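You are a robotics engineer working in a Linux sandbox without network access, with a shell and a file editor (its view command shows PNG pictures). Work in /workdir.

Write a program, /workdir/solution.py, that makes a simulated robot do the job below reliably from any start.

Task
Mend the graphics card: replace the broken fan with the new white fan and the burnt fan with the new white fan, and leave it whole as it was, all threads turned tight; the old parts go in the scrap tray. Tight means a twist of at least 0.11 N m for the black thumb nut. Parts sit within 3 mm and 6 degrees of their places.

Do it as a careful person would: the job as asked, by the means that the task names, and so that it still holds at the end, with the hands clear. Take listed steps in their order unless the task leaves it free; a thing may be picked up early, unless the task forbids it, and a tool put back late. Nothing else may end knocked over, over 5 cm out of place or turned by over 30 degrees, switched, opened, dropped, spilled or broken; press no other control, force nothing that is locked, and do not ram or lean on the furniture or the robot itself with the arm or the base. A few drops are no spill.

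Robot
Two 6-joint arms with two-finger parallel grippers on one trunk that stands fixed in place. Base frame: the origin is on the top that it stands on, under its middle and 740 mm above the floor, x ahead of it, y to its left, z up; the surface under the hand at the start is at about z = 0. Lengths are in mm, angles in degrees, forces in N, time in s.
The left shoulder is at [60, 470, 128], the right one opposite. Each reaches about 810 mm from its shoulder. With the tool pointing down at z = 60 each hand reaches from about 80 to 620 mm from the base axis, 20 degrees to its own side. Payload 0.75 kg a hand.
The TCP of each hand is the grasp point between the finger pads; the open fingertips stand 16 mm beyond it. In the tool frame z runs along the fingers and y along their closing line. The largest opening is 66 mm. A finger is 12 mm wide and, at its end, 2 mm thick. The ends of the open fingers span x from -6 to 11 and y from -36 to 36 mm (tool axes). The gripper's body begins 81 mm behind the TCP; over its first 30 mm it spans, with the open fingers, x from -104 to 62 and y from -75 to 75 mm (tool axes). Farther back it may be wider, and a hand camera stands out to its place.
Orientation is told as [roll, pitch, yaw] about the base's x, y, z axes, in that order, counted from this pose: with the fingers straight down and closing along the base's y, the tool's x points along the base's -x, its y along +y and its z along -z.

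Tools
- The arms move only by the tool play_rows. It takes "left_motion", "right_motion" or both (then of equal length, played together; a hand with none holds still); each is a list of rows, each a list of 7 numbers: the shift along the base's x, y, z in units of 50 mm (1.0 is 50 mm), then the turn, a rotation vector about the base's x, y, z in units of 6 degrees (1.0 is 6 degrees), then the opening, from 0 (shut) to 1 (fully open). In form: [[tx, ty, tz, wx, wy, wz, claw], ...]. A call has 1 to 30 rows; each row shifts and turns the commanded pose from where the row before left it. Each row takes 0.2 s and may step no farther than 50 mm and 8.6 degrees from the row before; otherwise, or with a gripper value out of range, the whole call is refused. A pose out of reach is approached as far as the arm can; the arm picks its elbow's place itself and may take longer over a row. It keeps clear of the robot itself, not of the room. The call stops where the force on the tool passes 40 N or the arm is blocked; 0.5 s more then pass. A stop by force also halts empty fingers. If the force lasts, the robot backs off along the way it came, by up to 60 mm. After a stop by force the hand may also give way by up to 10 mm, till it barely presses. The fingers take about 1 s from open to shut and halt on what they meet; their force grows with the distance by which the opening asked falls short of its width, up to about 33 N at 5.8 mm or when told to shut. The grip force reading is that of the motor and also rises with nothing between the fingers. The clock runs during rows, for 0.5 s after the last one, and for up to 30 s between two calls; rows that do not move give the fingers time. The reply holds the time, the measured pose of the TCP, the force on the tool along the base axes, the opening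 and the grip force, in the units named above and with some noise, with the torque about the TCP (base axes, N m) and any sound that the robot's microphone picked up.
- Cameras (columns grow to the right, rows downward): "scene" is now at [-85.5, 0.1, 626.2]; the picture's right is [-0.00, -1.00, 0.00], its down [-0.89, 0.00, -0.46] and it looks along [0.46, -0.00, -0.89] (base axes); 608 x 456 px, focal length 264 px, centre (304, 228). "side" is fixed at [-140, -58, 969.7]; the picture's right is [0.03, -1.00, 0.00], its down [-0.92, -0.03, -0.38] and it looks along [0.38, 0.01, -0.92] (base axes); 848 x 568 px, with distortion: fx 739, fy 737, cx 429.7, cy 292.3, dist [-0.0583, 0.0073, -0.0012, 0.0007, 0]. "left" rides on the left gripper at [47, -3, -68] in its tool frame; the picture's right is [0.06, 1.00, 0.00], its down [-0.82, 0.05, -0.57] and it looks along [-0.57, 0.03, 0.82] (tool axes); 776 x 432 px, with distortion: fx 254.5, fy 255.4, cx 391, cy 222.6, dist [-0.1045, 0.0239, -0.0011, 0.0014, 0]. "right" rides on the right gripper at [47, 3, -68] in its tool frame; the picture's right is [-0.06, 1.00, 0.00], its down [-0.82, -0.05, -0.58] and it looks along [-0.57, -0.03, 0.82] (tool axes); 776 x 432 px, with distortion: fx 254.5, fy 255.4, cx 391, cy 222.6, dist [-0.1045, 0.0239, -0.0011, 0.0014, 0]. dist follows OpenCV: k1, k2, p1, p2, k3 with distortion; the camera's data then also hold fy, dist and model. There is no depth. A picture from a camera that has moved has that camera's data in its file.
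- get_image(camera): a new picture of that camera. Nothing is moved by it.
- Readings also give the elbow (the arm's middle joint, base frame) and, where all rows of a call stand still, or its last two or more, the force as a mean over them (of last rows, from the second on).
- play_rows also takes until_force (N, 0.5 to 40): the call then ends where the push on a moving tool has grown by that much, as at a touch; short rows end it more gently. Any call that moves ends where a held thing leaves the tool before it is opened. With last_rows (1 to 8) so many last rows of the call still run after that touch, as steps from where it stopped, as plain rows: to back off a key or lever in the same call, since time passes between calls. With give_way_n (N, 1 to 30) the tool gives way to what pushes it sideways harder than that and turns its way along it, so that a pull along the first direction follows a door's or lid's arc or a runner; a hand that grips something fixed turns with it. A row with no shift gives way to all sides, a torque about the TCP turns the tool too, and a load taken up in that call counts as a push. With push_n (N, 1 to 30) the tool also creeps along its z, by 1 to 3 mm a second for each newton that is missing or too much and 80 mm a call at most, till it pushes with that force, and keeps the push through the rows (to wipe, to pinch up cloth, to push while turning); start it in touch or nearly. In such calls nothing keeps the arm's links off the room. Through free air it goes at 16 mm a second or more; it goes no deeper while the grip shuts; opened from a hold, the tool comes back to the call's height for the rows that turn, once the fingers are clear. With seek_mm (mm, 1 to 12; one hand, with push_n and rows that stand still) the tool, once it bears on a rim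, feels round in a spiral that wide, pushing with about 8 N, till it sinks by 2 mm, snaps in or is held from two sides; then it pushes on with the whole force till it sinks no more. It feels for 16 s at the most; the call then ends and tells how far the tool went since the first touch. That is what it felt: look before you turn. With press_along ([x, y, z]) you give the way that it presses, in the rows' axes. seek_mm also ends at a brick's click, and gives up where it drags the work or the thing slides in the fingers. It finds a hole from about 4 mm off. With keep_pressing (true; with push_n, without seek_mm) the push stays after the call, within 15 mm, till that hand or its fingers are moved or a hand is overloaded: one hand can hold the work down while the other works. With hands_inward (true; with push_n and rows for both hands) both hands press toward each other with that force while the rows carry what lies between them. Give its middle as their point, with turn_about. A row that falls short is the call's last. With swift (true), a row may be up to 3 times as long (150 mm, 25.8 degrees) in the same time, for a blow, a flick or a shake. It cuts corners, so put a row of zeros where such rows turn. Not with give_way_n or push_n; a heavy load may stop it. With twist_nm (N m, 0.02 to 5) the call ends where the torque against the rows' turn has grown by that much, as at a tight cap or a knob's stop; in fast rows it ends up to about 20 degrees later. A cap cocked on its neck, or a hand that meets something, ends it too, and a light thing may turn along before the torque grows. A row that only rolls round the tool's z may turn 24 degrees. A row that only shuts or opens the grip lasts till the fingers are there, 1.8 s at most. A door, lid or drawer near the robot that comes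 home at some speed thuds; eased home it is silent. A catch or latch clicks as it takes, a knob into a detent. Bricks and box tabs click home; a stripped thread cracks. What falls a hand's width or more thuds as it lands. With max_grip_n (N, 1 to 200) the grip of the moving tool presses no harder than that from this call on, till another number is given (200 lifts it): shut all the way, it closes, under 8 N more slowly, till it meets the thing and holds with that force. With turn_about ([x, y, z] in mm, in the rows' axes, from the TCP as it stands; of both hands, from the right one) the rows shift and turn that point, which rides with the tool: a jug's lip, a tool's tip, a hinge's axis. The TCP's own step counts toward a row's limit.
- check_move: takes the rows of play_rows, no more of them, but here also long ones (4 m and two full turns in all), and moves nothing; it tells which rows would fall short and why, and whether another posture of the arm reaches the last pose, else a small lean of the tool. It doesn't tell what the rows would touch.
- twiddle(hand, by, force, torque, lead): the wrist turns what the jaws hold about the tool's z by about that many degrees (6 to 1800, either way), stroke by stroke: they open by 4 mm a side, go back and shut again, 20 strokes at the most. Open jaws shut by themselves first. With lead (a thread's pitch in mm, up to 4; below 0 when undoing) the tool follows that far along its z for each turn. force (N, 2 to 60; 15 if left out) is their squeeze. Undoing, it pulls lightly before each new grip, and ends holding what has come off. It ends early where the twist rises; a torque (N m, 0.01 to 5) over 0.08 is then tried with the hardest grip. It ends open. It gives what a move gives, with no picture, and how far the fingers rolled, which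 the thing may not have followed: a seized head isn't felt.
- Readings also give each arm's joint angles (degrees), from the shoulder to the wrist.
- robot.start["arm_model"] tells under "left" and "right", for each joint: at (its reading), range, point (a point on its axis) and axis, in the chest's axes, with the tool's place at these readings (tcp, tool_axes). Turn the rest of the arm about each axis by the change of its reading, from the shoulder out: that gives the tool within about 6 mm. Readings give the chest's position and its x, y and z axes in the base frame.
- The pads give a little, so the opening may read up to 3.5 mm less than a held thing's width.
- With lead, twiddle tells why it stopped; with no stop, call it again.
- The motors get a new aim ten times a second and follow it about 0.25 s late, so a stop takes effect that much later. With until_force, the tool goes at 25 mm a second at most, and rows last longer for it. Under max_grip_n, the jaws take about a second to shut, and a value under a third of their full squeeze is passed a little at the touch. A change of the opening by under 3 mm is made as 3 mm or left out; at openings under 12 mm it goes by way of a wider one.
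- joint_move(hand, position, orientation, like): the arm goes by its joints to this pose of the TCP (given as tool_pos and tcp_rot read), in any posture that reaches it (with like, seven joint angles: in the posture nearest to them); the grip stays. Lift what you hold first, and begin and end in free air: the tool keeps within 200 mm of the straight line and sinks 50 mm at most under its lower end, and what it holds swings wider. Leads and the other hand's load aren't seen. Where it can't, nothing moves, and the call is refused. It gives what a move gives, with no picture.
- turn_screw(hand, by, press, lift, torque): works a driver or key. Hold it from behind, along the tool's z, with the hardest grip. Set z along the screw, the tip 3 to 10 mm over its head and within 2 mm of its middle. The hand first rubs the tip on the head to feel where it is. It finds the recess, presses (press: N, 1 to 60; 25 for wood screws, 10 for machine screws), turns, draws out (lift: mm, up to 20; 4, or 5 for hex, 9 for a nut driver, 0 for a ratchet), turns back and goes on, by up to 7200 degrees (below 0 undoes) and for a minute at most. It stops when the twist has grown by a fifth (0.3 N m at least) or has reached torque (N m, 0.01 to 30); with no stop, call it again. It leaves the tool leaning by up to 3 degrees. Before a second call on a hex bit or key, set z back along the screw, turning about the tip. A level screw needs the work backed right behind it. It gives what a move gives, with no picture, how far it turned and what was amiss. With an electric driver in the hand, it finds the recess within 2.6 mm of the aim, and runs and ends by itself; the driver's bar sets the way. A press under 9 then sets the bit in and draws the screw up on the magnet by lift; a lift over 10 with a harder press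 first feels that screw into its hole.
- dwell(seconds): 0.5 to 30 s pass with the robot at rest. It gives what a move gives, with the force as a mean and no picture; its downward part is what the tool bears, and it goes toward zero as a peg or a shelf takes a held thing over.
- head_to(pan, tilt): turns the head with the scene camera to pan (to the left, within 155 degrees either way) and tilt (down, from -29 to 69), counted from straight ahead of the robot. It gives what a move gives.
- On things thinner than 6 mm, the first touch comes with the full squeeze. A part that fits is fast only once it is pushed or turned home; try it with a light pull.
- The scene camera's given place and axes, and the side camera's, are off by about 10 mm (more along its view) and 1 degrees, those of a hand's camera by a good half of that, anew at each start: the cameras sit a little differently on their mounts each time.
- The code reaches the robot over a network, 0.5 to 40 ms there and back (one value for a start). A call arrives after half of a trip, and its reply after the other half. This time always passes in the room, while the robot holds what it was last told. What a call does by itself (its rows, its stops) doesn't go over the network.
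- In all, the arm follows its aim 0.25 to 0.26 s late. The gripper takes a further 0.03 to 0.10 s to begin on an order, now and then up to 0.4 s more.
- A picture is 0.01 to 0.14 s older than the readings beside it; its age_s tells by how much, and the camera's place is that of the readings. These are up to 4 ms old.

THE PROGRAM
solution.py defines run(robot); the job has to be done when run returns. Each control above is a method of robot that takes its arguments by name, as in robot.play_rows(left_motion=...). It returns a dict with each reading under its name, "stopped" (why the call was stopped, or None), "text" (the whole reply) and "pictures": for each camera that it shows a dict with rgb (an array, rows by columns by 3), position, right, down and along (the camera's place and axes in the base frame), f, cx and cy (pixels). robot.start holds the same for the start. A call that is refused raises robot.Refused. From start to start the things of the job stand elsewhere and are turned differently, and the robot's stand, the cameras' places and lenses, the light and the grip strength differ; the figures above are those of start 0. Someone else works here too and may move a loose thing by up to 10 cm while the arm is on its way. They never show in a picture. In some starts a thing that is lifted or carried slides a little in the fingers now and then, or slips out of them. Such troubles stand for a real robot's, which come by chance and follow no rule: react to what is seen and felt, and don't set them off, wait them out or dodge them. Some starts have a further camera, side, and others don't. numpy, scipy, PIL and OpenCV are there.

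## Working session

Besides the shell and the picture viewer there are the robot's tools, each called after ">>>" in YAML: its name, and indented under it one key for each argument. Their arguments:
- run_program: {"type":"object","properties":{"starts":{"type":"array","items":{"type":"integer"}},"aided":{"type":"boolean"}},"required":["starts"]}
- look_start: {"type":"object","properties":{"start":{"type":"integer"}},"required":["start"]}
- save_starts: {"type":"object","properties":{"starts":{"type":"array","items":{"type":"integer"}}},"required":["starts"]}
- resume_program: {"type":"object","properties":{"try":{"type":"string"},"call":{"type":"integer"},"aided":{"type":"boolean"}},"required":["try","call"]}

Start 0 reads:
time_s: 0.0
left_tool_pos: [287.2, 23.2, 223.3]
left_tcp_rot: [1.2, 0.6, -0.5]
left_ft_force: [-0.6, -0.2, -0.7]
left_moment: [-0.05, 0.02, 0.02]
left_grip_width: 66.0
left_finger_force: 0.0
left_joint angles: [63.1, 33.8, 0.0, 41.0, 0.0, 106.5, 62.5]
left_elbow: [158.1, 277.0, 344.1]
right_tool_pos: [293.8, -298.4, 332.0]
right_tcp_rot: [-0.6, 0.8, 0.1]
right_ft_force: [0.6, 0.1, -0.2]
right_moment: [-0.01, 0.01, 0.0]
right_grip_width: 66.0
right_finger_force: 0.3
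right_joint angles: [36.3, -9.4, 0.0, 80.3, 0.0, 110.0, 36.1]
right_elbow: [68.1, -464.0, 434.0]
chest position: [-0.1, 0.0, 128.0]
chest axes: [[1.0, 0.0, 0.0], [0.0, 1.0, 0.0], [0.0, 0.0, 1.0]]
head pan, tilt: [-0.1, 62.9]
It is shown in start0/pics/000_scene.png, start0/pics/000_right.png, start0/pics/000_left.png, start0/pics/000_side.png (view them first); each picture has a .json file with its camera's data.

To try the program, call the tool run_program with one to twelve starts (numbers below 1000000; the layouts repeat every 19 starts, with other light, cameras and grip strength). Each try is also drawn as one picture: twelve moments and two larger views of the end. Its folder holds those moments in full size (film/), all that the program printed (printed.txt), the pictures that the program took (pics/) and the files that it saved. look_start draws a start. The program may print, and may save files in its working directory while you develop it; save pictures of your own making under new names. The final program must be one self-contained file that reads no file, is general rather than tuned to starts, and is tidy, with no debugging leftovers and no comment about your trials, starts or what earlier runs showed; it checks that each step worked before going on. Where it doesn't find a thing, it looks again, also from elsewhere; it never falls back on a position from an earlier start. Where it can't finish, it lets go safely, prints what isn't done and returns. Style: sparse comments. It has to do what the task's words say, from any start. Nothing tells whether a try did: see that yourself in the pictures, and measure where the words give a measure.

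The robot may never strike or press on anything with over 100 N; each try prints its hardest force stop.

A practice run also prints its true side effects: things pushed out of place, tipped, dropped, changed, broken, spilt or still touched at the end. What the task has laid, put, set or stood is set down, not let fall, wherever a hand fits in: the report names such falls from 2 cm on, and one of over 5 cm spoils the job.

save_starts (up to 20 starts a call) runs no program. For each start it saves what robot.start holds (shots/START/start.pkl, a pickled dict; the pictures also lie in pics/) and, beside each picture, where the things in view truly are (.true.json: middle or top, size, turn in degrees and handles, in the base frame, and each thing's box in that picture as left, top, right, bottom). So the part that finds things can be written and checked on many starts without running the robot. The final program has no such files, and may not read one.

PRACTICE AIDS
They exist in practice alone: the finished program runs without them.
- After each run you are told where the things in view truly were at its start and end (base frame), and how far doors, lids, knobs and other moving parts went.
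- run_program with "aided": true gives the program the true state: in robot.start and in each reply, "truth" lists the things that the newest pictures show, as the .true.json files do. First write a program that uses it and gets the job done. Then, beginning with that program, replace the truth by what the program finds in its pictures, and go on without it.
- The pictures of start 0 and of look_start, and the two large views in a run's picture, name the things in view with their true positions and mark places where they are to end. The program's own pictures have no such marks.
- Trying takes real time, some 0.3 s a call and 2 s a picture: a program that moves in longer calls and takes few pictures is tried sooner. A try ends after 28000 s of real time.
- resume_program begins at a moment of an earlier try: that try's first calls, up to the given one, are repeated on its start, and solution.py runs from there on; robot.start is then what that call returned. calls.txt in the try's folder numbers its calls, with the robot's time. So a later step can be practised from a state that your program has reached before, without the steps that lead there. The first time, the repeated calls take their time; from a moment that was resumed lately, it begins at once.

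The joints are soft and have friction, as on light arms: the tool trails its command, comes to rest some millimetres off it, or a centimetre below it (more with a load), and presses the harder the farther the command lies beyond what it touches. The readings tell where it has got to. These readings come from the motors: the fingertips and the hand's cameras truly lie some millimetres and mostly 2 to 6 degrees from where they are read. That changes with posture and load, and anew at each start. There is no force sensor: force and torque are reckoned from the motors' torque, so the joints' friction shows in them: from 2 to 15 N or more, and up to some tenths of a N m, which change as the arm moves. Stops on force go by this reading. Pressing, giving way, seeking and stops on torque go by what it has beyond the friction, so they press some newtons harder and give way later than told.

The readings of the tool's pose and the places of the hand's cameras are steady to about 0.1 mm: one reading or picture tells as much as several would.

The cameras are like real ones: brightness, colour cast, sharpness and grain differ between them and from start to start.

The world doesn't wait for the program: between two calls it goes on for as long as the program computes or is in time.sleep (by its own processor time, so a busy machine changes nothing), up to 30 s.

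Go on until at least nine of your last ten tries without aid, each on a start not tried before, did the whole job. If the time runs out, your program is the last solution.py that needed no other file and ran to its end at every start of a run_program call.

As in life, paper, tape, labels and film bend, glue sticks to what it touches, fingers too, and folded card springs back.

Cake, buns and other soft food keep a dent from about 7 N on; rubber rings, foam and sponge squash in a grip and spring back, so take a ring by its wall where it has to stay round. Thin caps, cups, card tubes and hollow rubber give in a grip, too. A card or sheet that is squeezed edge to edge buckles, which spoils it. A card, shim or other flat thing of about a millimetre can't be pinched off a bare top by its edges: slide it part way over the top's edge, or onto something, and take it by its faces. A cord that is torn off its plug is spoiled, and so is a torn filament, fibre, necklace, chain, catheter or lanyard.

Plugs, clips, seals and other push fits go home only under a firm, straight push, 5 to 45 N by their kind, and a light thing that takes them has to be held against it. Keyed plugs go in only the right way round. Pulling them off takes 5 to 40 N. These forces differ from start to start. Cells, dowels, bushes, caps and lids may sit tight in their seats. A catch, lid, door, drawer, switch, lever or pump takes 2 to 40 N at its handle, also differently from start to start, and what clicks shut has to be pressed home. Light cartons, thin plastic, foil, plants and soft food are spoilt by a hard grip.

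```bash
cd /workdir; ls -laR . | head -50; cat start0/pics/*.json; nproc; free -g; python3 -c "import cv2, numpy, scipy; print(cv2.__version__, numpy.__version__, scipy.__version__)"; pip list 2>/dev/null
```

```text
.:
total 16
drwxr-xr-x  4 agent agent 4096 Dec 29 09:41 .
drwxr-xr-x 22 root  root  4096 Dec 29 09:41 ..
drwxr-xr-x  2 agent agent 4096 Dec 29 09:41 pics
drwxr-xr-x  3 agent agent 4096 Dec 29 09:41 start0

./pics:
total 8
drwxr-xr-x 2 agent agent 4096 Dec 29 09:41 .
drwxr-xr-x 4 agent agent 4096 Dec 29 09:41 ..

./start0:
total 12
drwxr-xr-x 3 agent agent 4096 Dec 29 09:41 .
drwxr-xr-x 4 agent agent 4096 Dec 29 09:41 ..
drwxr-xr-x 2 agent agent 4096 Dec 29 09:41 pics

./start0/pics:
total 1960
drwxr-xr-x 2 agent agent   4096 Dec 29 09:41 .
drwxr-xr-x 3 agent agent   4096 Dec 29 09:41 ..
-rw-r--r-- 1 agent agent    272 Jan  1  1970 000_left.json
-rw-r--r-- 1 agent agent 471228 Jan  1  1970 000_left.png
-rw-r--r-- 1 agent agent    277 Jan  1  1970 000_right.json
-rw-r--r-- 1 agent agent 453076 Jan  1  1970 000_right.png
-rw-r--r-- 1 agent agent    190 Jan  1  1970 000_scene.json
-rw-r--r-- 1 agent agent 420230 Jan  1  1970 000_scene.png
-rw-r--r-- 1 agent agent    275 Jan  1  1970 000_side.json
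-rw-r--r-- 1 agent agent 627089 Jan  1  1970 000_side.png
{"position": [240.4, 19.3, 293.7], "right": [-0.0517, 0.9985, 0.0213], "down": [0.8224, 0.0305, 0.568], "along": [0.5665, 0.0469, -0.8227], "f": 254.5, "cx": 391.0, "cy": 222.6, "fy": 255.4, "dist": [-0.1045, 0.0239, -0.0011, 0.0014, 0], "model": "radial", "age_s": 0.028}{"position": [246.9, -294.7, 401.1], "right": [0.0573, 0.9983, -0.0103], "down": [0.8239, -0.0414, 0.5652], "along": [0.5639, -0.0408, -0.8248], "f": 254.5, "cx": 391.0, "cy": 222.6, "fy": 255.4, "dist": [-0.1045, 0.0239, -0.0011, 0.0014, 0], "model": "radial", "age_s": 0.021}{"position": [-85.5, 0.1, 626.2], "right": [-0.0011, -1.0, 0.0], "down": [-0.8901, 0.001, -0.4557], "along": [0.4557, -0.0005, -0.8901], "f": 264.2, "cx": 304.0, "cy": 228.0, "age_s": 0.042}{"position": [-140.0, -58.0, 969.7], "right": [0.0304, -0.9995, 0.0], "down": [-0.9234, -0.0281, -0.3828], "along": [0.3826, 0.0117, -0.9238], "f": 739.0, "cx": 429.7, "cy": 292.3, "fy": 737.0, "dist": [-0.0583, 0.0073, -0.0012, 0.0007, 0], "model": "radial", "age_s": 0.021}2
               total        used        free      shared  buff/cache   available
Mem:               3           0           3           0           0           3
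Swap:              0           0           0
4.12.0 2.3.5 1.16.1
```

View /workdir/start0/pics/000_scene.png

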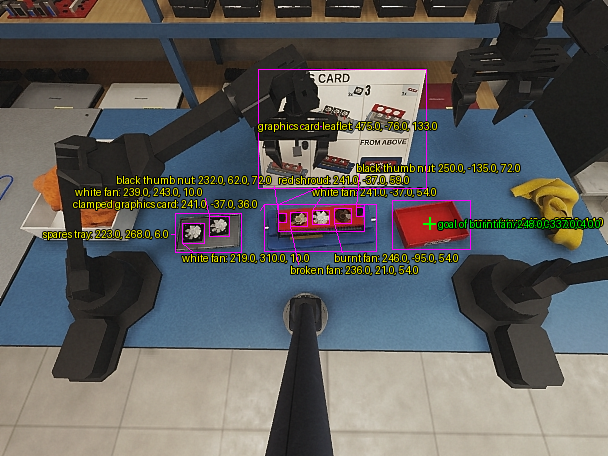

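View /workdir/start0/pics/000_right.png

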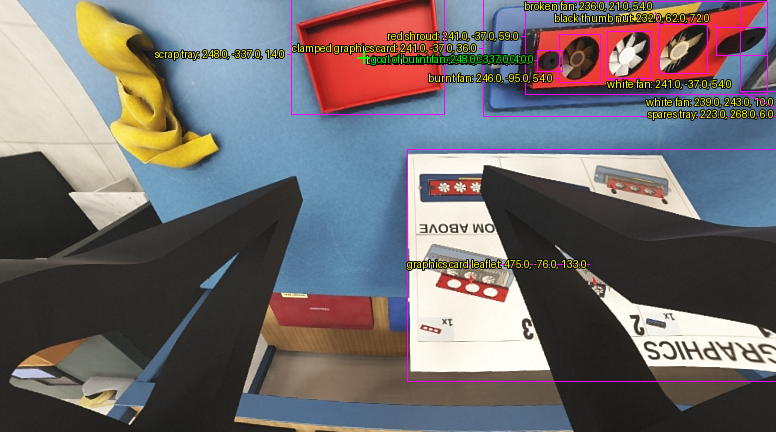

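View /workdir/start0/pics/000_left.png

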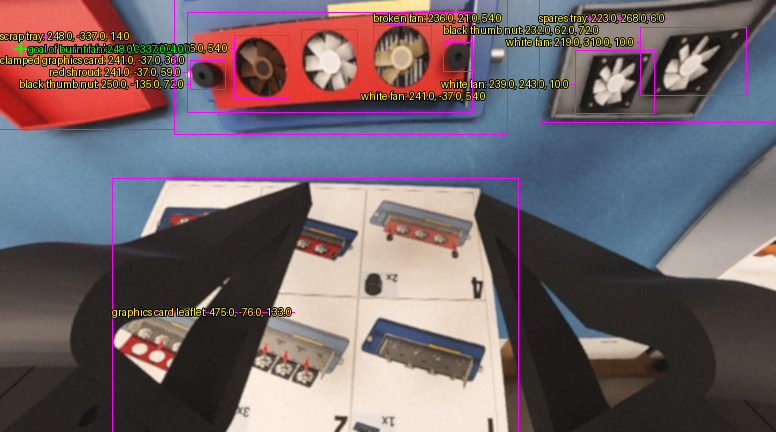

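View /workdir/start0/pics/000_side.png

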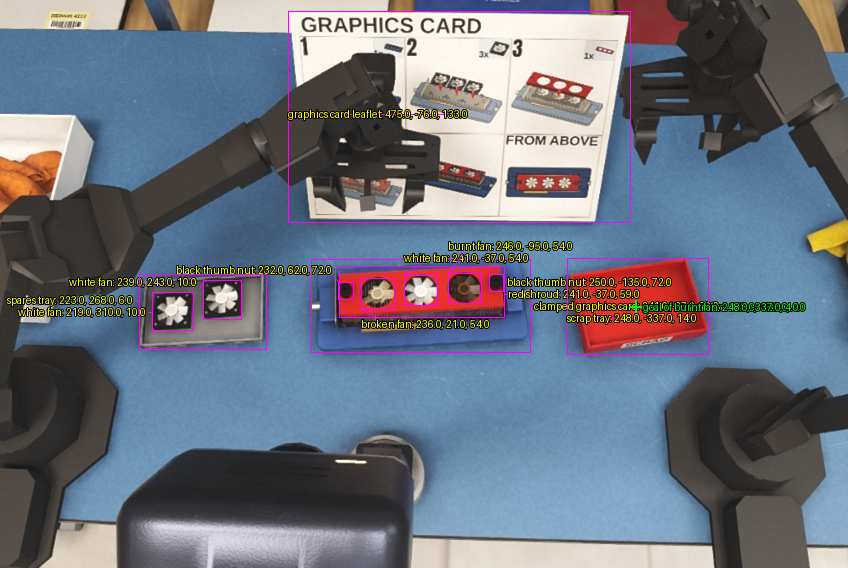

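>>> save_starts:
  starts: [0,1,2,3,4,5,6,7,8,9,10,11,12,13,14,15,16,17,18]

```text
shots/0: start.pkl, pics/000_scene.true.json, pics/000_right.true.json, pics/000_left.true.json, pics/000_side.true.json
shots/1: start.pkl, pics/000_scene.true.json, pics/000_right.true.json, pics/000_left.true.json, pics/000_side.true.json
shots/2: start.pkl, pics/000_scene.true.json, pics/000_right.true.json, pics/000_left.true.json, pics/000_side.true.json
shots/3: start.pkl, pics/000_scene.true.json, pics/000_right.true.json, pics/000_left.true.json, pics/000_side.true.json
shots/4: start.pkl, pics/000_scene.true.json, pics/000_right.true.json, pics/000_left.true.json, pics/000_side.true.json
shots/5: start.pkl, pics/000_scene.true.json, pics/000_right.true.json, pics/000_left.true.json, pics/000_side.true.json
shots/6: start.pkl, pics/000_scene.true.json, pics/000_right.true.json, pics/000_left.true.json, pics/000_side.true.json
shots/7: start.pkl, pics/000_scene.true.json, pics/000_right.true.json, pics/000_left.true.json, pics/000_side.true.json
shots/8: start.pkl, pics/000_scene.true.json, pics/000_right.true.json, pics/000_left.true.json, pics/000_side.true.json
shots/9: start.pkl, pics/000_scene.true.json, pics/000_right.true.json, pics/000_left.true.json, pics/000_side.true.json
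shots/10: start.pkl, pics/000_scene.true.json, pics/000_right.true.json, pics/000_left.true.json, pics/000_side.true.json
shots/11: start.pkl, pics/000_scene.true.json, pics/000_right.true.json, pics/000_left.true.json, pics/000_side.true.json
shots/12: start.pkl, pics/000_scene.true.json, pics/000_right.true.json, pics/000_left.true.json, pics/000_side.true.json
shots/13: start.pkl, pics/000_scene.true.json, pics/000_right.true.json, pics/000_left.true.json, pics/000_side.true.json
shots/14: start.pkl, pics/000_scene.true.json, pics/000_right.true.json, pics/000_left.true.json, pics/000_side.true.json
shots/15: start.pkl, pics/000_scene.true.json, pics/000_right.true.json, pics/000_left.true.json, pics/000_side.true.json
shots/16: start.pkl, pics/000_scene.true.json, pics/000_right.true.json, pics/000_left.true.json, pics/000_side.true.json
shots/17: start.pkl, pics/000_scene.true.json, pics/000_right.true.json, pics/000_left.true.json, pics/000_side.true.json
shots/18: start.pkl, pics/000_scene.true.json, pics/000_right.true.json, pics/000_left.true.json, pics/000_side.true.json
```

```bash
cd /workdir; ls shots/0 shots/0/pics; cat shots/0/pics/000_side.true.json; echo; python3 -c "
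import pickle, numpy as np
d=pickle.load(open('shots/0/start.pkl','rb'))
for k,v in d.items():
    if k=='pictures':
        for c,p in v.items(): print(c,{a:(b if a!='rgb' else b.shape) for a,b in p.items()})
    else: print(k,':',v)
"
```

```text
shots/0:
pics
start.pkl

shots/0/pics:
000_left.json
000_left.png
000_left.true.json
000_right.json
000_right.png
000_right.true.json
000_scene.json
000_scene.png
000_scene.true.json
000_side.json
000_side.png
000_side.true.json
{"time_s": 0.0, "things": [{"name": "clamped graphics card", "centre": [241.0, -37.0, 36.0], "size": [290.0, 120.0, 72.0], "yaw": -85.0, "tilt": 0, "foot_top_z": [0.0, 72.0], "box": [311, 259, 530, 352]}, {"name": "white fan", "centre": [219.0, 310.0, 10.0], "size": [50.0, 50.0, 12.0], "yaw": -85.0, "tilt": 0, "foot_top_z": [4.0, 16.0], "box": [152, 292, 193, 330]}, {"name": "white fan", "centre": [241.0, -37.0, 54.0], "size": [50.0, 50.0, 12.0], "yaw": -85.0, "tilt": 0, "foot_top_z": [48.0, 60.0], "box": [404, 275, 437, 305]}, {"name": "white fan", "centre": [239.0, 243.0, 10.0], "size": [50.0, 50.0, 12.0], "yaw": -173.0, "tilt": 0, "foot_top_z": [4.0, 16.0], "box": [203, 280, 241, 319]}, {"name": "red shroud", "centre": [241.0, -37.0, 59.0], "size": [216.0, 58.0, 9.0], "yaw": -85.0, "tilt": 0, "foot_top_z": [54.0, 63.0], "box": [339, 266, 504, 317]}, {"name": "black thumb nut", "centre": [232.0, 62.0, 72.0], "size": [18.0, 18.0, 18.0], "yaw": -85.0, "tilt": 0, "foot_top_z": [63.0, 81.0], "box": [338, 282, 353, 299]}, {"name": "black thumb nut", "centre": [250.0, -135.0, 72.0], "size": [18.0, 18.0, 18.0], "yaw": -85.0, "tilt": 0, "foot_top_z": [63.0, 81.0], "box": [489, 274, 503, 291]}, {"name": "broken fan", "centre": [236.0, 21.0, 54.0], "size": [50.0, 50.0, 12.0], "yaw": -85.0, "tilt": 0, "foot_top_z":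 [48.0, 60.0], "box": [361, 278, 394, 308]}, {"name": "burnt fan", "centre": [246.0, -95.0, 54.0], "size": [50.0, 50.0, 12.0], "yaw": -85.0, "tilt": 0, "foot_top_z": [48.0, 60.0], "box": [448, 273, 481, 303]}, {"name": "vga scrap", "top": [248.0, -337.0, 4.0], "size": [158.0, 98.0], "yaw": -79.0}, {"name": "graphics card leaflet", "centre": [475.0, -76.0, 133.0], "size": [420.0, 193.0, 265.0], "yaw": -89.0, "tilt": 0, "foot_top_z": [0.0, 265.0], "box": [288, 11, 630, 222]}, {"name": "scrap tray", "centre": [248.0, -337.0, 14.0], "size": [170.0, 110.0, 28.0], "yaw": -79.0, "tilt": 0, "foot_top_z": [0.0, 28.0], "box": [567, 258, 708, 354]}, {"name": "spares tray", "centre": [223.0, 268.0, 6.0], "size": [170.0, 100.0, 12.0], "yaw": -85.0, "tilt": 0, "foot_top_z": [0.0, 12.0], "box": [139, 274, 266, 349]}]}
stopped : None
text : time_s: 0.0
left_tool_pos: [287.2, 23.2, 223.3]
left_tcp_rot: [1.2, 0.6, -0.5]
left_ft_force: [-0.6, -0.2, -0.7]
left_moment: [-0.05, 0.02, 0.02]
left_grip_width: 66.0
left_finger_force: 0.0
left_joint angles: [63.1, 33.8, 0.0, 41.0, 0.0, 106.5, 62.5]
left_elbow: [158.1, 277.0, 344.1]
right_tool_pos: [293.8, -298.4, 332.0]
right_tcp_rot: [-0.6, 0.8, 0.1]
right_ft_force: [0.6, 0.1, -0.2]
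right_moment: [-0.01, 0.01, 0.0]
right_grip_width: 66.0
right_finger_force: 0.3
right_joint angles: [36.3, -9.4, 0.0, 80.3, 0.0, 110.0, 36.1]
right_elbow: [68.1, -464.0, 434.0]
chest position: [-0.1, 0.0, 128.0]
chest axes: [[1.0, 0.0, 0.0], [0.0, 1.0, 0.0], [0.0, 0.0, 1.0]]
head pan, tilt: [-0.1, 62.9]
time_s : 0.0
left_tool_pos : [287.2, 23.2, 223.3]
left_tcp_rot : [1.2, 0.6, -0.5]
left_ft_force : [-0.6, -0.2, -0.7]
left_moment : [-0.05, 0.02, 0.02]
left_grip_width : 66.0
left_finger_force : 0.0
left_joint angles : [63.1, 33.8, 0.0, 41.0, 0.0, 106.5, 62.5]
left_elbow : [158.1, 277.0, 344.1]
right_tool_pos : [293.8, -298.4, 332.0]
right_tcp_rot : [-0.6, 0.8, 0.1]
right_ft_force : [0.6, 0.1, -0.2]
right_moment : [-0.01, 0.01, 0.0]
right_grip_width : 66.0
right_finger_force : 0.3
right_joint angles : [36.3, -9.4, 0.0, 80.3, 0.0, 110.0, 36.1]
right_elbow : [68.1, -464.0, 434.0]
chest position : [-0.1, 0.0, 128.0]
chest axes : [[1.0, 0.0, 0.0], [0.0, 1.0, 0.0], [0.0, 0.0, 1.0]]
head pan, tilt : [-0.1, 62.9]
scene {'position': array([-8.550e+01,  1.000e-01,  6.262e+02]), 'right': array([-0.0011, -1.    ,  0.    ]), 'down': array([-0.8901,  0.001 , -0.4557]), 'along': array([ 4.557e-01, -5.000e-04, -8.901e-01]), 'f': 264.2, 'cx': 304.0, 'cy': 228.0, 'age_s': 0.042, 'rgb': (456, 608, 3)}
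right {'position': array([ 246.9, -294.7,  401.1]), 'right': array([ 0.0573,  0.9983, -0.0103]), 'down': array([ 0.8239, -0.0414,  0.5652]), 'along': array([ 0.5639, -0.0408, -0.8248]), 'f': 254.5, 'cx': 391.0, 'cy': 222.6, 'fy': 255.4, 'dist': array([-0.1045,  0.0239, -0.0011,  0.0014,  0.    ]), 'model': 'radial', 'age_s': 0.021, 'rgb': (432, 776, 3)}
left {'position': array([240.4,  19.3, 293.7]), 'right': array([-0.0517,  0.9985,  0.0213]), 'down': array([0.8224, 0.0305, 0.568 ]), 'along': array([ 0.5665,  0.0469, -0.8227]), 'f': 254.5, 'cx': 391.0, 'cy': 222.6, 'fy': 255.4, 'dist': array([-0.1045,  0.0239, -0.0011,  0.0014,  0.    ]), 'model': 'radial', 'age_s': 0.028, 'rgb': (432, 776, 3)}
side {'position': array([-140. ,  -58. ,  969.7]), 'right': array([ 0.0304, -0.9995,  0.    ]), 'down': array([-0.9234, -0.0281, -0.3828]), 'along': array([ 0.3826,  0.0117, -0.9238]), 'f': 739.0, 'cx': 429.7, 'cy': 292.3, 'fy': 737.0, 'dist': array([-0.0583,  0.0073, -0.0012,  0.0007,  0.    ]), 'model': 'radial', 'age_s': 0.021, 'rgb': (568, 848, 3)}
arm_model : {'left': {'at': [63.05, 33.8, 0.01, 41.02, 0.03, 106.52, 62.55], 'range': [[-175.0, 175.0], [-104.0, 70.0], [0.0, 0.0], [2.0, 178.0], [-175.0, 175.0], [-105.0, 126.0], [-175.0, 175.0]], 'point': [[60.0, 470.0, -48.0], [60.0, 470.0, 0.0], [60.0, 470.0, 0.0], [158.0, 277.1, 216.2], [245.5, 105.1, 268.6], [289.3, 19.0, 294.8], [288.1, 21.2, 190.0]], 'axis': [[0.0, 0.0, -1.0], [0.8914, 0.4532, 0.0], [0.0, 0.0, 0.0], [0.8914, 0.4532, 0.0], [-0.4373, 0.8603, -0.2618], [0.8915, 0.453, -0.0005], [0.0111, -0.0206, 0.9997]], 'slides': [False, False, False, False, False, False, False], 'tcp': [287.1, 23.1, 95.1], 'tool_axes': [[-0.9999, 0.0081, 0.0104], [0.0083, 0.9998, 0.0205], [-0.0103, 0.0206, -0.9997]]}, 'right': {'at': [36.27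, -9.39, 0.0, 80.32, 0.02, 110.04, 36.1], 'range': [[-175.0, 175.0], [-104.0, 70.0], [0.0, 0.0], [2.0, 178.0], [-175.0, 175.0], [-105.0, 126.0], [-175.0, 175.0]], 'point': [[60.0, -470.0, -48.0], [60.0, -470.0, 0.0], [60.0, -470.0, 0.0], [67.9, -464.2, 305.7], [220.3, -352.4, 371.1], [296.5, -296.5, 403.7], [295.0, -297.5, 299.0]], 'axis': [[0.0, 0.0, 1.0], [-0.5916, 0.8062, 0.0], [0.0, 0.0, 0.0], [-0.5916, 0.8062, 0.0], [0.762, 0.5591, 0.3267], [-0.5917, 0.8061, 0.0004], [-0.0139, -0.0097, -0.9999]], 'slides': [False, False, False, False, False, False, False], 'tcp': [293.8, -298.4, 204.0], 'tool_axes': [[-0.9999, -0.0023, 0.0131], [-0.0024, 1.0, -0.0097], [-0.0131, -0.0097, -0.9999]]}}
```

```bash
cd /workdir; python3 -c "
import json,glob,pickle
for s in range(19):
    seen={}
    for f in glob.glob(f'shots/{s}/pics/*.true.json'):
        for t in json.load(open(f))['things']:
            seen[(t['name'],tuple(t.get('centre',t.get('top'))))]=t
    d=pickle.load(open(f'shots/{s}/start.pkl','rb'))
    print('---',s,list(d['pictures']),d['left_tool_pos'],d['right_tool_pos'],d['head pan, tilt'],d['pictures']['scene']['position'],d['pictures']['scene']['f'],d['chest position'])
    for k in sorted(seen):
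        t=seen[k]; print('   ',k,t['size'],t['yaw'],t.get('tilt'))
"
```

```text
--- 0 ['scene', 'right', 'left', 'side'] [287.2, 23.2, 223.3] [293.8, -298.4, 332.0] [-0.1, 62.9] [-8.550e+01  1.000e-01  6.262e+02] 264.2 [-0.1, 0.0, 128.0]
    ('black thumb nut', (232.0, 62.0, 72.0)) [18.0, 18.0, 18.0] -85.0 0
    ('black thumb nut', (250.0, -135.0, 72.0)) [18.0, 18.0, 18.0] -85.0 0
    ('broken fan', (236.0, 21.0, 54.0)) [50.0, 50.0, 12.0] -85.0 0
    ('burnt fan', (246.0, -95.0, 54.0)) [50.0, 50.0, 12.0] -85.0 0
    ('clamped graphics card', (241.0, -37.0, 36.0)) [290.0, 120.0, 72.0] -85.0 0
    ('graphics card leaflet', (475.0, -76.0, 133.0)) [420.0, 193.0, 265.0] -89.0 0
    ('red shroud', (241.0, -37.0, 59.0)) [216.0, 58.0, 9.0] -85.0 0
    ('scrap tray', (248.0, -337.0, 14.0)) [170.0, 110.0, 28.0] -79.0 0
    ('spares tray', (223.0, 268.0, 6.0)) [170.0, 100.0, 12.0] -85.0 0
    ('vga scrap', (248.0, -337.0, 4.0)) [158.0, 98.0] -79.0 None
    ('white fan', (219.0, 310.0, 10.0)) [50.0, 50.0, 12.0] -85.0 0
    ('white fan', (239.0, 243.0, 10.0)) [50.0, 50.0, 12.0] -173.0 0
    ('white fan', (241.0, -37.0, 54.0)) [50.0, 50.0, 12.0] -85.0 0
--- 1 ['scene', 'right', 'left', 'side'] [322.0, 144.8, 224.2] [324.7, -137.2, 223.6] [-1.0, 68.3] [-97.9  -1.1 628.6] 262.9 [-0.0, -0.1, 128.0]
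    ('black thumb nut', (254.0, 156.0, 72.0)) [18.0, 18.0, 18.0] -89.0 0
    ('black thumb nut', (256.0, -42.0, 72.0)) [18.0, 18.0, 18.0] -89.0 0
    ('broken fan', (255.0, 115.0, 54.0)) [50.0, 50.0, 12.0] -89.0 0
    ('burnt fan', (256.0, -1.0, 54.0)) [50.0, 50.0, 12.0] -89.0 0
    ('clamped graphics card', (255.0, 57.0, 36.0)) [290.0, 120.0, 72.0] -89.0 0
    ('graphics card leaflet', (488.0, 120.0, 133.0)) [420.0, 193.0, 265.0] -76.0 0
    ('red shroud', (255.0, 57.0, 59.0)) [216.0, 58.0, 9.0] -89.0 0
    ('scrap tray', (244.0, -255.0, 14.0)) [170.0, 110.0, 28.0] -79.0 0
    ('spares tray', (209.0, 365.0, 6.0)) [170.0, 100.0, 12.0] -110.0 0
    ('vga scrap', (244.0, -255.0, 4.0)) [158.0, 98.0] -79.0 None
    ('white fan', (195.0, 326.0, 10.0)) [50.0, 50.0, 12.0] -110.0 0
    ('white fan', (224.0, 405.0, 10.0)) [50.0, 50.0, 12.0] -110.0 0
    ('white fan', (255.0, 57.0, 54.0)) [50.0, 50.0, 12.0] -89.0 0
--- 2 ['scene', 'right', 'left', 'side'] [321.1, 147.0, 251.7] [366.0, -199.5, 224.5] [3.2, 54.2] [-78.3   4.5 646.4] 253.1 [-0.1, 0.1, 128.0]
    ('black thumb nut', (189.0, -61.0, 72.0)) [18.0, 18.0, 18.0] -108.0 0
    ('black thumb nut', (250.0, 128.0, 72.0)) [18.0, 18.0, 18.0] -108.0 0
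    ('broken fan', (237.0, 89.0, 54.0)) [50.0, 50.0, 12.0] -108.0 0
    ('burnt fan', (202.0, -22.0, 54.0)) [50.0, 50.0, 12.0] -108.0 0
    ('clamped graphics card', (220.0, 34.0, 36.0)) [290.0, 120.0, 72.0] -108.0 0
    ('graphics card leaflet', (476.0, 109.0, 133.0)) [420.0, 193.0, 265.0] -82.0 0
    ('red shroud', (220.0, 34.0, 59.0)) [216.0, 58.0, 9.0] -108.0 0
    ('scrap tray', (249.0, -243.0, 14.0)) [170.0, 110.0, 28.0] -74.0 0
    ('spares tray', (229.0, 365.0, 6.0)) [170.0, 100.0, 12.0] -119.0 0
    ('vga scrap', (249.0, -243.0, 4.0)) [158.0, 98.0] -74.0 None
    ('white fan', (209.0, 328.0, 10.0)) [50.0, 50.0, 12.0] -119.0 0
    ('white fan', (220.0, 34.0, 54.0)) [50.0, 50.0, 12.0] -108.0 0
    ('white fan', (249.0, 402.0, 10.0)) [50.0, 50.0, 12.0] -119.0 0Traceback (most recent call last):
  File "<string>", line 11, in <module>
    t=seen[k]; print('   ',k,t['size'],t['yaw'],t.get('tilt'))
                             ~^^^^^^^^
KeyError: 'size'
```

```bash
cd /workdir; mkdir -p v; python3 -c "
import cv2,numpy as np
ims=[]
for s in range(19):
    im=cv2.imread(f'shots/{s}/pics/000_scene.png'); cv2.putText(im,str(s),(10,30),0,1,(0,255,0),2); ims.append(im)
    print(im.shape)
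ims.append(np.zeros_like(ims[0]))
for k in range(0,20,6):
    a=ims[k:k+6]
    while len(a)<6: a.append(np.zeros_like(ims[0]))
    cv2.imwrite(f'v/m{k//6}.png',np.vstack([np.hstack(a[:3]),np.hstack(a[3:])]))
"
```

```text
(456, 608, 3)
(456, 608, 3)
(456, 608, 3)
(456, 608, 3)
(456, 608, 3)
(456, 608, 3)
(456, 608, 3)
(456, 608, 3)
(456, 608, 3)
(456, 608, 3)
(456, 608, 3)
(456, 608, 3)
(456, 608, 3)
(456, 608, 3)
(456, 608, 3)
(456, 608, 3)
(456, 608, 3)
(456, 608, 3)
(456, 608, 3)
```

```bash
cd /workdir; python3 -c "
import json,glob,pickle
for s in range(2,19):
    seen={}
    for f in glob.glob(f'shots/{s}/pics/*.true.json'):
        for t in json.load(open(f))['things']:
            seen[(t['name'],tuple(t.get('centre',t.get('top',[0]))))]=t
    d=pickle.load(open(f'shots/{s}/start.pkl','rb'))
    print('---',s,list(d['pictures']),d['left_tool_pos'],d['right_tool_pos'],d['head pan, tilt'],d['pictures']['scene']['f'],d['pictures']['left']['f'],d['pictures']['right']['f'])
    for k in sorted(seen):
        t=seen[k]
        if k[0] in('black thumb nut','vga scrap','red shroud'): continue
        if 'size' not in t: print(t); continue
        print('   ',k[0],[int(x) for x in k[1]],t['yaw'],end=';')
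    print()
"
```

```text
--- 2 ['scene', 'right', 'left', 'side'] [321.1, 147.0, 251.7] [366.0, -199.5, 224.5] [3.2, 54.2] 253.1 254.5 254.5
    broken fan [237, 89, 54] -108.0;    burnt fan [202, -22, 54] -108.0;    clamped graphics card [220, 34, 36] -108.0;    graphics card leaflet [476, 109, 133] -82.0;    scrap tray [249, -243, 14] -74.0;    spares tray [229, 365, 6] -119.0;    white fan [209, 328, 10] -119.0;    white fan [220, 34, 54] -108.0;    white fan [249, 402, 10] -119.0;{'name': 'yellow cloth', 'centre': [293.0, -587.0, 18.0], 'corners': [[373.0, -506.0, 3.0], [177.0, -599.0, 16.0], [178.0, -602.0, 2.0], [396.0, -581.0, 9.0]], 'top_z': 53.0, 'own_corners': [[178.0, -602.0, 2.0], [280.0, -582.0, 1.0], [345.0, -509.0, 6.0], [255.0, -639.0, 2.0]], 'lies_open': 0.22}

--- 3 ['scene', 'right', 'left', 'side'] [328.9, 128.3, 223.8] [304.6, -179.5, 280.3] [-11.1, 59.3] 231.1 254.5 254.5
    broken fan [241, 76, 54] -110.0;    burnt fan [202, -33, 54] -110.0;    clamped graphics card [221, 21, 36] -110.0;    graphics card leaflet [461, 130, 133] -86.0;    scrap tray [251, -284, 14] -80.0;    spares tray [218, 285, 6] -98.0;    white fan [211, 243, 10] -98.0;    white fan [221, 21, 54] -110.0;    white fan [224, 326, 10] -98.0;
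--- 4 ['scene', 'right', 'left', 'side'] [287.4, 1.9, 222.5] [326.0, -398.2, 253.3] [-4.4, 55.6] 250.9 254.5 254.5
    broken fan [137, 27, 54] -90.0;    burnt fan [138, -89, 54] -90.0;    clamped graphics card [138, -31, 36] -90.0;    graphics card leaflet [400, 112, 133] -85.0;    scrap tray [207, -299, 14] -108.0;    spares tray [209, 319, 6] -95.0;    white fan [138, -31, 54] -90.0;    white fan [205, 277, 10] -95.0;    white fan [212, 361, 10] -95.0;{'name': 'yellow cloth', 'centre': [293.0, -637.0, 18.0], 'corners': [[373.0, -556.0, 3.0], [177.0, -649.0, 16.0], [178.0, -652.0, 2.0], [396.0, -631.0, 9.0]], 'top_z': 53.0, 'own_corners': [[178.0, -652.0, 2.0], [280.0, -632.0, 1.0], [345.0, -559.0, 6.0], [255.0, -689.0, 2.0]], 'lies_open': 0.22}

--- 5 ['scene', 'right', 'left', 'side'] [396.0, 472.0, 280.5] [288.0, -360.5, 288.0] [-14.2, 66.9] 254.8 254.5 254.5
    broken fan [164, 34, 54] -96.0;    burnt fan [152, -82, 54] -96.0;    clamped graphics card [158, -24, 36] -96.0;    graphics card leaflet [427, 120, 133] -108.0;{'name': 'orange staff t-shirt', 'centre': [327.0, 647.0, 48.0], 'corners': [[429.0, 732.0, 6.0], [252.0, 710.0, 65.0], [256.0, 557.0, 7.0], [475.0, 583.0, 11.0]], 'top_z': 148.0, 'own_corners': [[336.0, 553.0, 8.0], [308.0, 657.0, 6.0], [457.0, 567.0, 16.0], [268.0, 578.0, 5.0]], 'lies_open': 0.12, 'neck': [360.0, 758.0, 8.0], 'box': [483, -24, 828, 174]}
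    scrap tray [192, -297, 14] -113.0;    spares tray [190, 269, 6] -96.0;    wash basket [350, 655, 35] -90.0;    white fan [158, -24, 54] -96.0;    white fan [194, 311, 10] -96.0;    white fan [203, 227, 10] 165.0;{'name': 'yellow cloth', 'centre': [293.0, -637.0, 18.0], 'corners': [[373.0, -556.0, 3.0], [177.0, -649.0, 16.0], [178.0, -652.0, 2.0], [396.0, -631.0, 9.0]], 'top_z': 53.0, 'own_corners': [[178.0, -652.0, 2.0], [280.0, -632.0, 1.0], [345.0, -559.0, 6.0], [255.0, -689.0, 2.0]], 'lies_open': 0.22}

--- 6 ['scene', 'right', 'left', 'side'] [394.3, 469.1, 201.8] [282.1, -309.7, 335.2] [-1.3, 63.3] 234.4 254.5 254.5
    broken fan [210, -5, 54] -78.0;    burnt fan [234, -118, 54] -78.0;    clamped graphics card [222, -61, 36] -78.0;{'name': 'orange staff t-shirt', 'centre': [327.0, 597.0, 48.0], 'corners': [[429.0, 682.0, 6.0], [252.0, 660.0, 65.0], [256.0, 507.0, 7.0], [475.0, 533.0, 11.0]], 'top_z': 148.0, 'own_corners': [[336.0, 503.0, 8.0], [308.0, 607.0, 6.0], [457.0, 517.0, 16.0], [268.0, 528.0, 5.0]], 'lies_open': 0.12, 'neck': [360.0, 708.0, 8.0], 'box': [414, -24, 828, 195]}
    scrap tray [238, -354, 14] -69.0;    spares tray [203, 221, 6] -97.0;    wash basket [350, 605, 35] -90.0;    white fan [197, 179, 10] -97.0;    white fan [208, 263, 10] -97.0;    white fan [222, -61, 54] -78.0;
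--- 7 ['scene', 'right', 'left', 'side'] [270.9, 410.4, 316.5] [394.6, -469.9, 202.1] [16.8, 65.9] 313.6 254.5 254.5
    broken fan [203, 200, 54] -113.0;    burnt fan [158, 93, 54] -113.0;    clamped graphics card [180, 147, 36] -113.0;    graphics card leaflet [450, 253, 133] -78.0;    scrap tray [182, -180, 14] -83.0;    spares tray [240, 424, 6] -88.0;    white fan [180, 147, 54] -113.0;    white fan [239, 466, 10] -88.0;    white fan [242, 382, 10] -88.0;{'name': 'yellow cloth', 'centre': [293.0, -487.0, 18.0], 'corners': [[373.0, -406.0, 3.0], [177.0, -499.0, 16.0], [178.0, -502.0, 2.0], [396.0, -481.0, 9.0]], 'top_z': 53.0, 'own_corners': [[178.0, -502.0, 2.0], [280.0, -482.0, 1.0], [345.0, -409.0, 6.0], [255.0, -539.0, 2.0]], 'lies_open': 0.22}

--- 8 ['scene', 'right', 'left', 'side'] [359.8, 348.6, 292.6] [394.5, -470.3, 202.0] [11.2, 53.7] 312.0 254.5 254.5
    broken fan [214, 219, 54] -81.0;    burnt fan [232, 105, 54] -81.0;    clamped graphics card [223, 162, 36] -81.0;    graphics card leaflet [488, 141, 133] -102.0;    scrap tray [249, -144, 14] -79.0;    spares tray [226, 446, 6] -90.0;    white fan [223, 162, 54] -81.0;    white fan [226, 404, 10] -90.0;    white fan [239, 488, 10] -27.0;{'name': 'yellow cloth', 'centre': [293.0, -487.0, 18.0], 'corners': [[373.0, -406.0, 3.0], [177.0, -499.0, 16.0], [178.0, -502.0, 2.0], [396.0, -481.0, 9.0]], 'top_z': 53.0, 'own_corners': [[178.0, -502.0, 2.0], [280.0, -482.0, 1.0], [345.0, -409.0, 6.0], [255.0, -539.0, 2.0]], 'lies_open': 0.22}

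--- 9 ['scene', 'right', 'left', 'side'] [287.8, 7.4, 222.2] [293.4, -394.1, 280.4] [1.3, 62.0] 240.3 254.5 254.5
    broken fan [208, 2, 54] -83.0;    burnt fan [221, -113, 54] -83.0;    clamped graphics card [215, -56, 36] -83.0;    graphics card leaflet [490, -44, 133] -89.0;    scrap tray [250, -376, 14] -62.0;    spares tray [183, 252, 6] -88.0;    white fan [182, 294, 10] -88.0;    white fan [184, 210, 10] -88.0;    white fan [215, -56, 54] -83.0;{'name': 'yellow cloth', 'centre': [293.0, -687.0, 18.0], 'corners': [[373.0, -606.0, 3.0], [177.0, -699.0, 16.0], [178.0, -702.0, 2.0], [396.0, -681.0, 9.0]], 'top_z': 53.0, 'own_corners': [[178.0, -702.0, 2.0], [280.0, -682.0, 1.0], [345.0, -609.0, 6.0], [255.0, -739.0, 2.0]], 'lies_open': 0.22}

--- 10 ['scene', 'right', 'left', 'side'] [374.0, 422.4, 255.8] [394.8, -470.1, 201.9] [9.1, 68.8] 254.6 254.5 254.5
    broken fan [184, 179, 54] -103.0;    burnt fan [157, 67, 54] -103.0;    clamped graphics card [170, 123, 36] -103.0;    graphics card leaflet [465, 155, 133] -83.0;{'name': 'orange staff t-shirt', 'centre': [327.0, 797.0, 48.0], 'corners': [[429.0, 882.0, 6.0], [252.0, 860.0, 65.0], [256.0, 707.0, 7.0], [475.0, 733.0, 11.0]], 'top_z': 148.0, 'own_corners': [[336.0, 703.0, 8.0], [308.0, 807.0, 6.0], [457.0, 717.0, 16.0], [268.0, 728.0, 5.0]], 'lies_open': 0.12, 'neck': [360.0, 908.0, 8.0], 'box': [622, -24, 828, 207]}
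    scrap tray [234, -152, 14] -57.0;    spares tray [222, 401, 6] -120.0;    white fan [170, 123, 54] -103.0;    white fan [201, 365, 10] -120.0;    white fan [254, 428, 10] 154.0;{'name': 'yellow cloth', 'centre': [293.0, -487.0, 18.0], 'corners': [[373.0, -406.0, 3.0], [177.0, -499.0, 16.0], [178.0, -502.0, 2.0], [396.0, -481.0, 9.0]], 'top_z': 53.0, 'own_corners': [[178.0, -502.0, 2.0], [280.0, -482.0, 1.0], [345.0, -409.0, 6.0], [255.0, -539.0, 2.0]], 'lies_open': 0.22}

--- 11 ['scene', 'right', 'left', 'side'] [281.4, 66.3, 263.6] [312.1, -164.4, 224.8] [5.3, 62.2] 287.2 254.5 254.5
    broken fan [259, 87, 54] -101.0;    burnt fan [237, -27, 54] -101.0;    clamped graphics card [248, 30, 36] -101.0;    graphics card leaflet [485, 36, 133] -81.0;    scrap tray [214, -249, 14] -60.0;    spares tray [233, 347, 6] -64.0;    white fan [214, 385, 10] -64.0;    white fan [248, 30, 54] -101.0;    white fan [251, 310, 10] -64.0;
--- 12 ['scene', 'right', 'left', 'side'] [330.1, 123.5, 223.9] [312.5, -163.8, 224.3] [-6.1, 65.2] 253.3 254.5 254.5
    broken fan [162, 86, 54] -94.0;    burnt fan [154, -30, 54] -94.0;    clamped graphics card [158, 28, 36] -94.0;    graphics card leaflet [427, 95, 133] -72.0;    scrap tray [216, -259, 14] -69.0;    spares tray [186, 301, 6] -91.0;    white fan [158, 28, 54] -94.0;    white fan [186, 259, 10] -91.0;    white fan [187, 343, 10] -91.0;
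--- 13 ['scene', 'right', 'left', 'side'] [336.0, 106.3, 223.3] [296.5, -192.0, 269.1] [5.6, 59.1] 278.5 254.5 254.5
    broken fan [182, 80, 54] -81.0;    burnt fan [200, -34, 54] -81.0;    clamped graphics card [191, 23, 36] -81.0;    graphics card leaflet [437, 11, 133] -85.0;    scrap tray [207, -289, 14] -119.0;    spares tray [202, 328, 6] -82.0;    white fan [191, 23, 54] -81.0;    white fan [196, 369, 10] -82.0;    white fan [208, 286, 10] -82.0;
--- 14 ['scene', 'right', 'left', 'side'] [347.2, 61.1, 223.1] [293.4, -299.1, 321.2] [-0.4, 63.0] 256.1 254.5 254.5
    broken fan [157, 44, 54] -78.0;    burnt fan [182, -69, 54] -78.0;    clamped graphics card [170, -12, 36] -78.0;    graphics card leaflet [432, 4, 133] -96.0;    scrap tray [220, -303, 14] -83.0;    spares tray [239, 259, 6] -83.0;    white fan [170, -12, 54] -78.0;    white fan [234, 300, 10] -83.0;    white fan [244, 217, 10] -83.0;
--- 15 ['scene', 'right', 'left', 'side'] [343.5, 80.9, 223.0] [362.1, -206.7, 224.9] [6.4, 61.7] 269.3 254.5 254.5
    broken fan [207, 80, 54] -73.0;    burnt fan [241, -31, 54] -73.0;    clamped graphics card [224, 25, 36] -73.0;    graphics card leaflet [469, 9, 133] -84.0;    scrap tray [196, -262, 14] -104.0;    spares tray [188, 295, 6] -85.0;    white fan [184, 337, 10] -85.0;    white fan [191, 253, 10] -85.0;    white fan [224, 25, 54] -73.0;{'name': 'yellow cloth', 'centre': [293.0, -587.0, 18.0], 'corners': [[373.0, -506.0, 3.0], [177.0, -599.0, 16.0], [178.0, -602.0, 2.0], [396.0, -581.0, 9.0]], 'top_z': 53.0, 'own_corners': [[178.0, -602.0, 2.0], [280.0, -582.0, 1.0], [345.0, -509.0, 6.0], [255.0, -639.0, 2.0]], 'lies_open': 0.22}

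--- 16 ['scene', 'right', 'left', 'side'] [394.6, 468.9, 202.4] [255.0, -375.4, 316.0] [-20.6, 57.3] 256.1 254.5 254.5
    broken fan [239, -30, 54] -88.0;    burnt fan [243, -146, 54] -88.0;    clamped graphics card [241, -88, 36] -88.0;    graphics card leaflet [478, -69, 133] -89.0;{'name': 'orange staff t-shirt', 'centre': [327.0, 597.0, 48.0], 'corners': [[429.0, 682.0, 6.0], [252.0, 660.0, 65.0], [256.0, 507.0, 7.0], [475.0, 533.0, 11.0]], 'top_z': 148.0, 'own_corners': [[336.0, 503.0, 8.0], [308.0, 607.0, 6.0], [457.0, 517.0, 16.0], [268.0, 528.0, 5.0]], 'lies_open': 0.12, 'neck': [360.0, 708.0, 8.0], 'box': [415, -24, 828, 191]}
    scrap tray [223, -379, 14] -67.0;    spares tray [239, 199, 6] -107.0;    wash basket [350, 605, 35] -90.0;    white fan [227, 159, 10] -107.0;    white fan [241, -88, 54] -88.0;    white fan [252, 239, 10] -107.0;{'name': 'yellow cloth', 'centre': [293.0, -687.0, 18.0], 'corners': [[373.0, -606.0, 3.0], [177.0, -699.0, 16.0], [178.0, -702.0, 2.0], [396.0, -681.0, 9.0]], 'top_z': 53.0, 'own_corners': [[178.0, -702.0, 2.0], [280.0, -682.0, 1.0], [345.0, -609.0, 6.0], [255.0, -739.0, 2.0]], 'lies_open': 0.22}

--- 17 ['scene', 'right', 'left', 'side'] [318.6, 153.6, 224.5] [316.4, -156.1, 274.8] [1.3, 61.1] 312.7 254.5 254.5
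    broken fan [209, 107, 54] -82.0;    burnt fan [225, -8, 54] -82.0;    clamped graphics card [217, 50, 36] -82.0;    graphics card leaflet [430, 58, 133] -91.0;    scrap tray [203, -251, 14] -105.0;    spares tray [203, 327, 6] -115.0;    white fan [185, 289, 10] -115.0;    white fan [217, 50, 54] -82.0;    white fan [221, 365, 10] -115.0;
--- 18 ['scene', 'right', 'left', 'side'] [394.4, 471.6, 201.8] [274.7, -416.3, 317.8] [-9.1, 64.5] 274.0 254.5 254.5
    broken fan [272, -37, 54] -92.0;    burnt fan [267, -153, 54] -92.0;    clamped graphics card [269, -95, 36] -92.0;    graphics card leaflet [488, -105, 133] -82.0;{'name': 'orange staff t-shirt', 'centre': [327.0, 597.0, 48.0], 'corners': [[429.0, 682.0, 6.0], [252.0, 660.0, 65.0], [256.0, 507.0, 7.0], [475.0, 533.0, 11.0]], 'top_z': 148.0, 'own_corners': [[336.0, 503.0, 8.0], [308.0, 607.0, 6.0], [457.0, 517.0, 16.0], [268.0, 528.0, 5.0]], 'lies_open': 0.12, 'neck': [360.0, 708.0, 8.0], 'box': [430, -24, 828, 191]}
    scrap tray [235, -373, 14] -66.0;    spares tray [186, 237, 6] -92.0;    wash basket [350, 605, 35] -90.0;    white fan [184, 195, 10] -92.0;    white fan [187, 279, 10] -92.0;    white fan [269, -95, 54] -92.0;{'name': 'yellow cloth', 'centre': [293.0, -687.0, 18.0], 'corners': [[373.0, -606.0, 3.0], [177.0, -699.0, 16.0], [178.0, -702.0, 2.0], [396.0, -681.0, 9.0]], 'top_z': 53.0, 'own_corners': [[178.0, -702.0, 2.0], [280.0, -682.0, 1.0], [345.0, -609.0, 6.0], [255.0, -739.0, 2.0]], 'lies_open': 0.22}
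```

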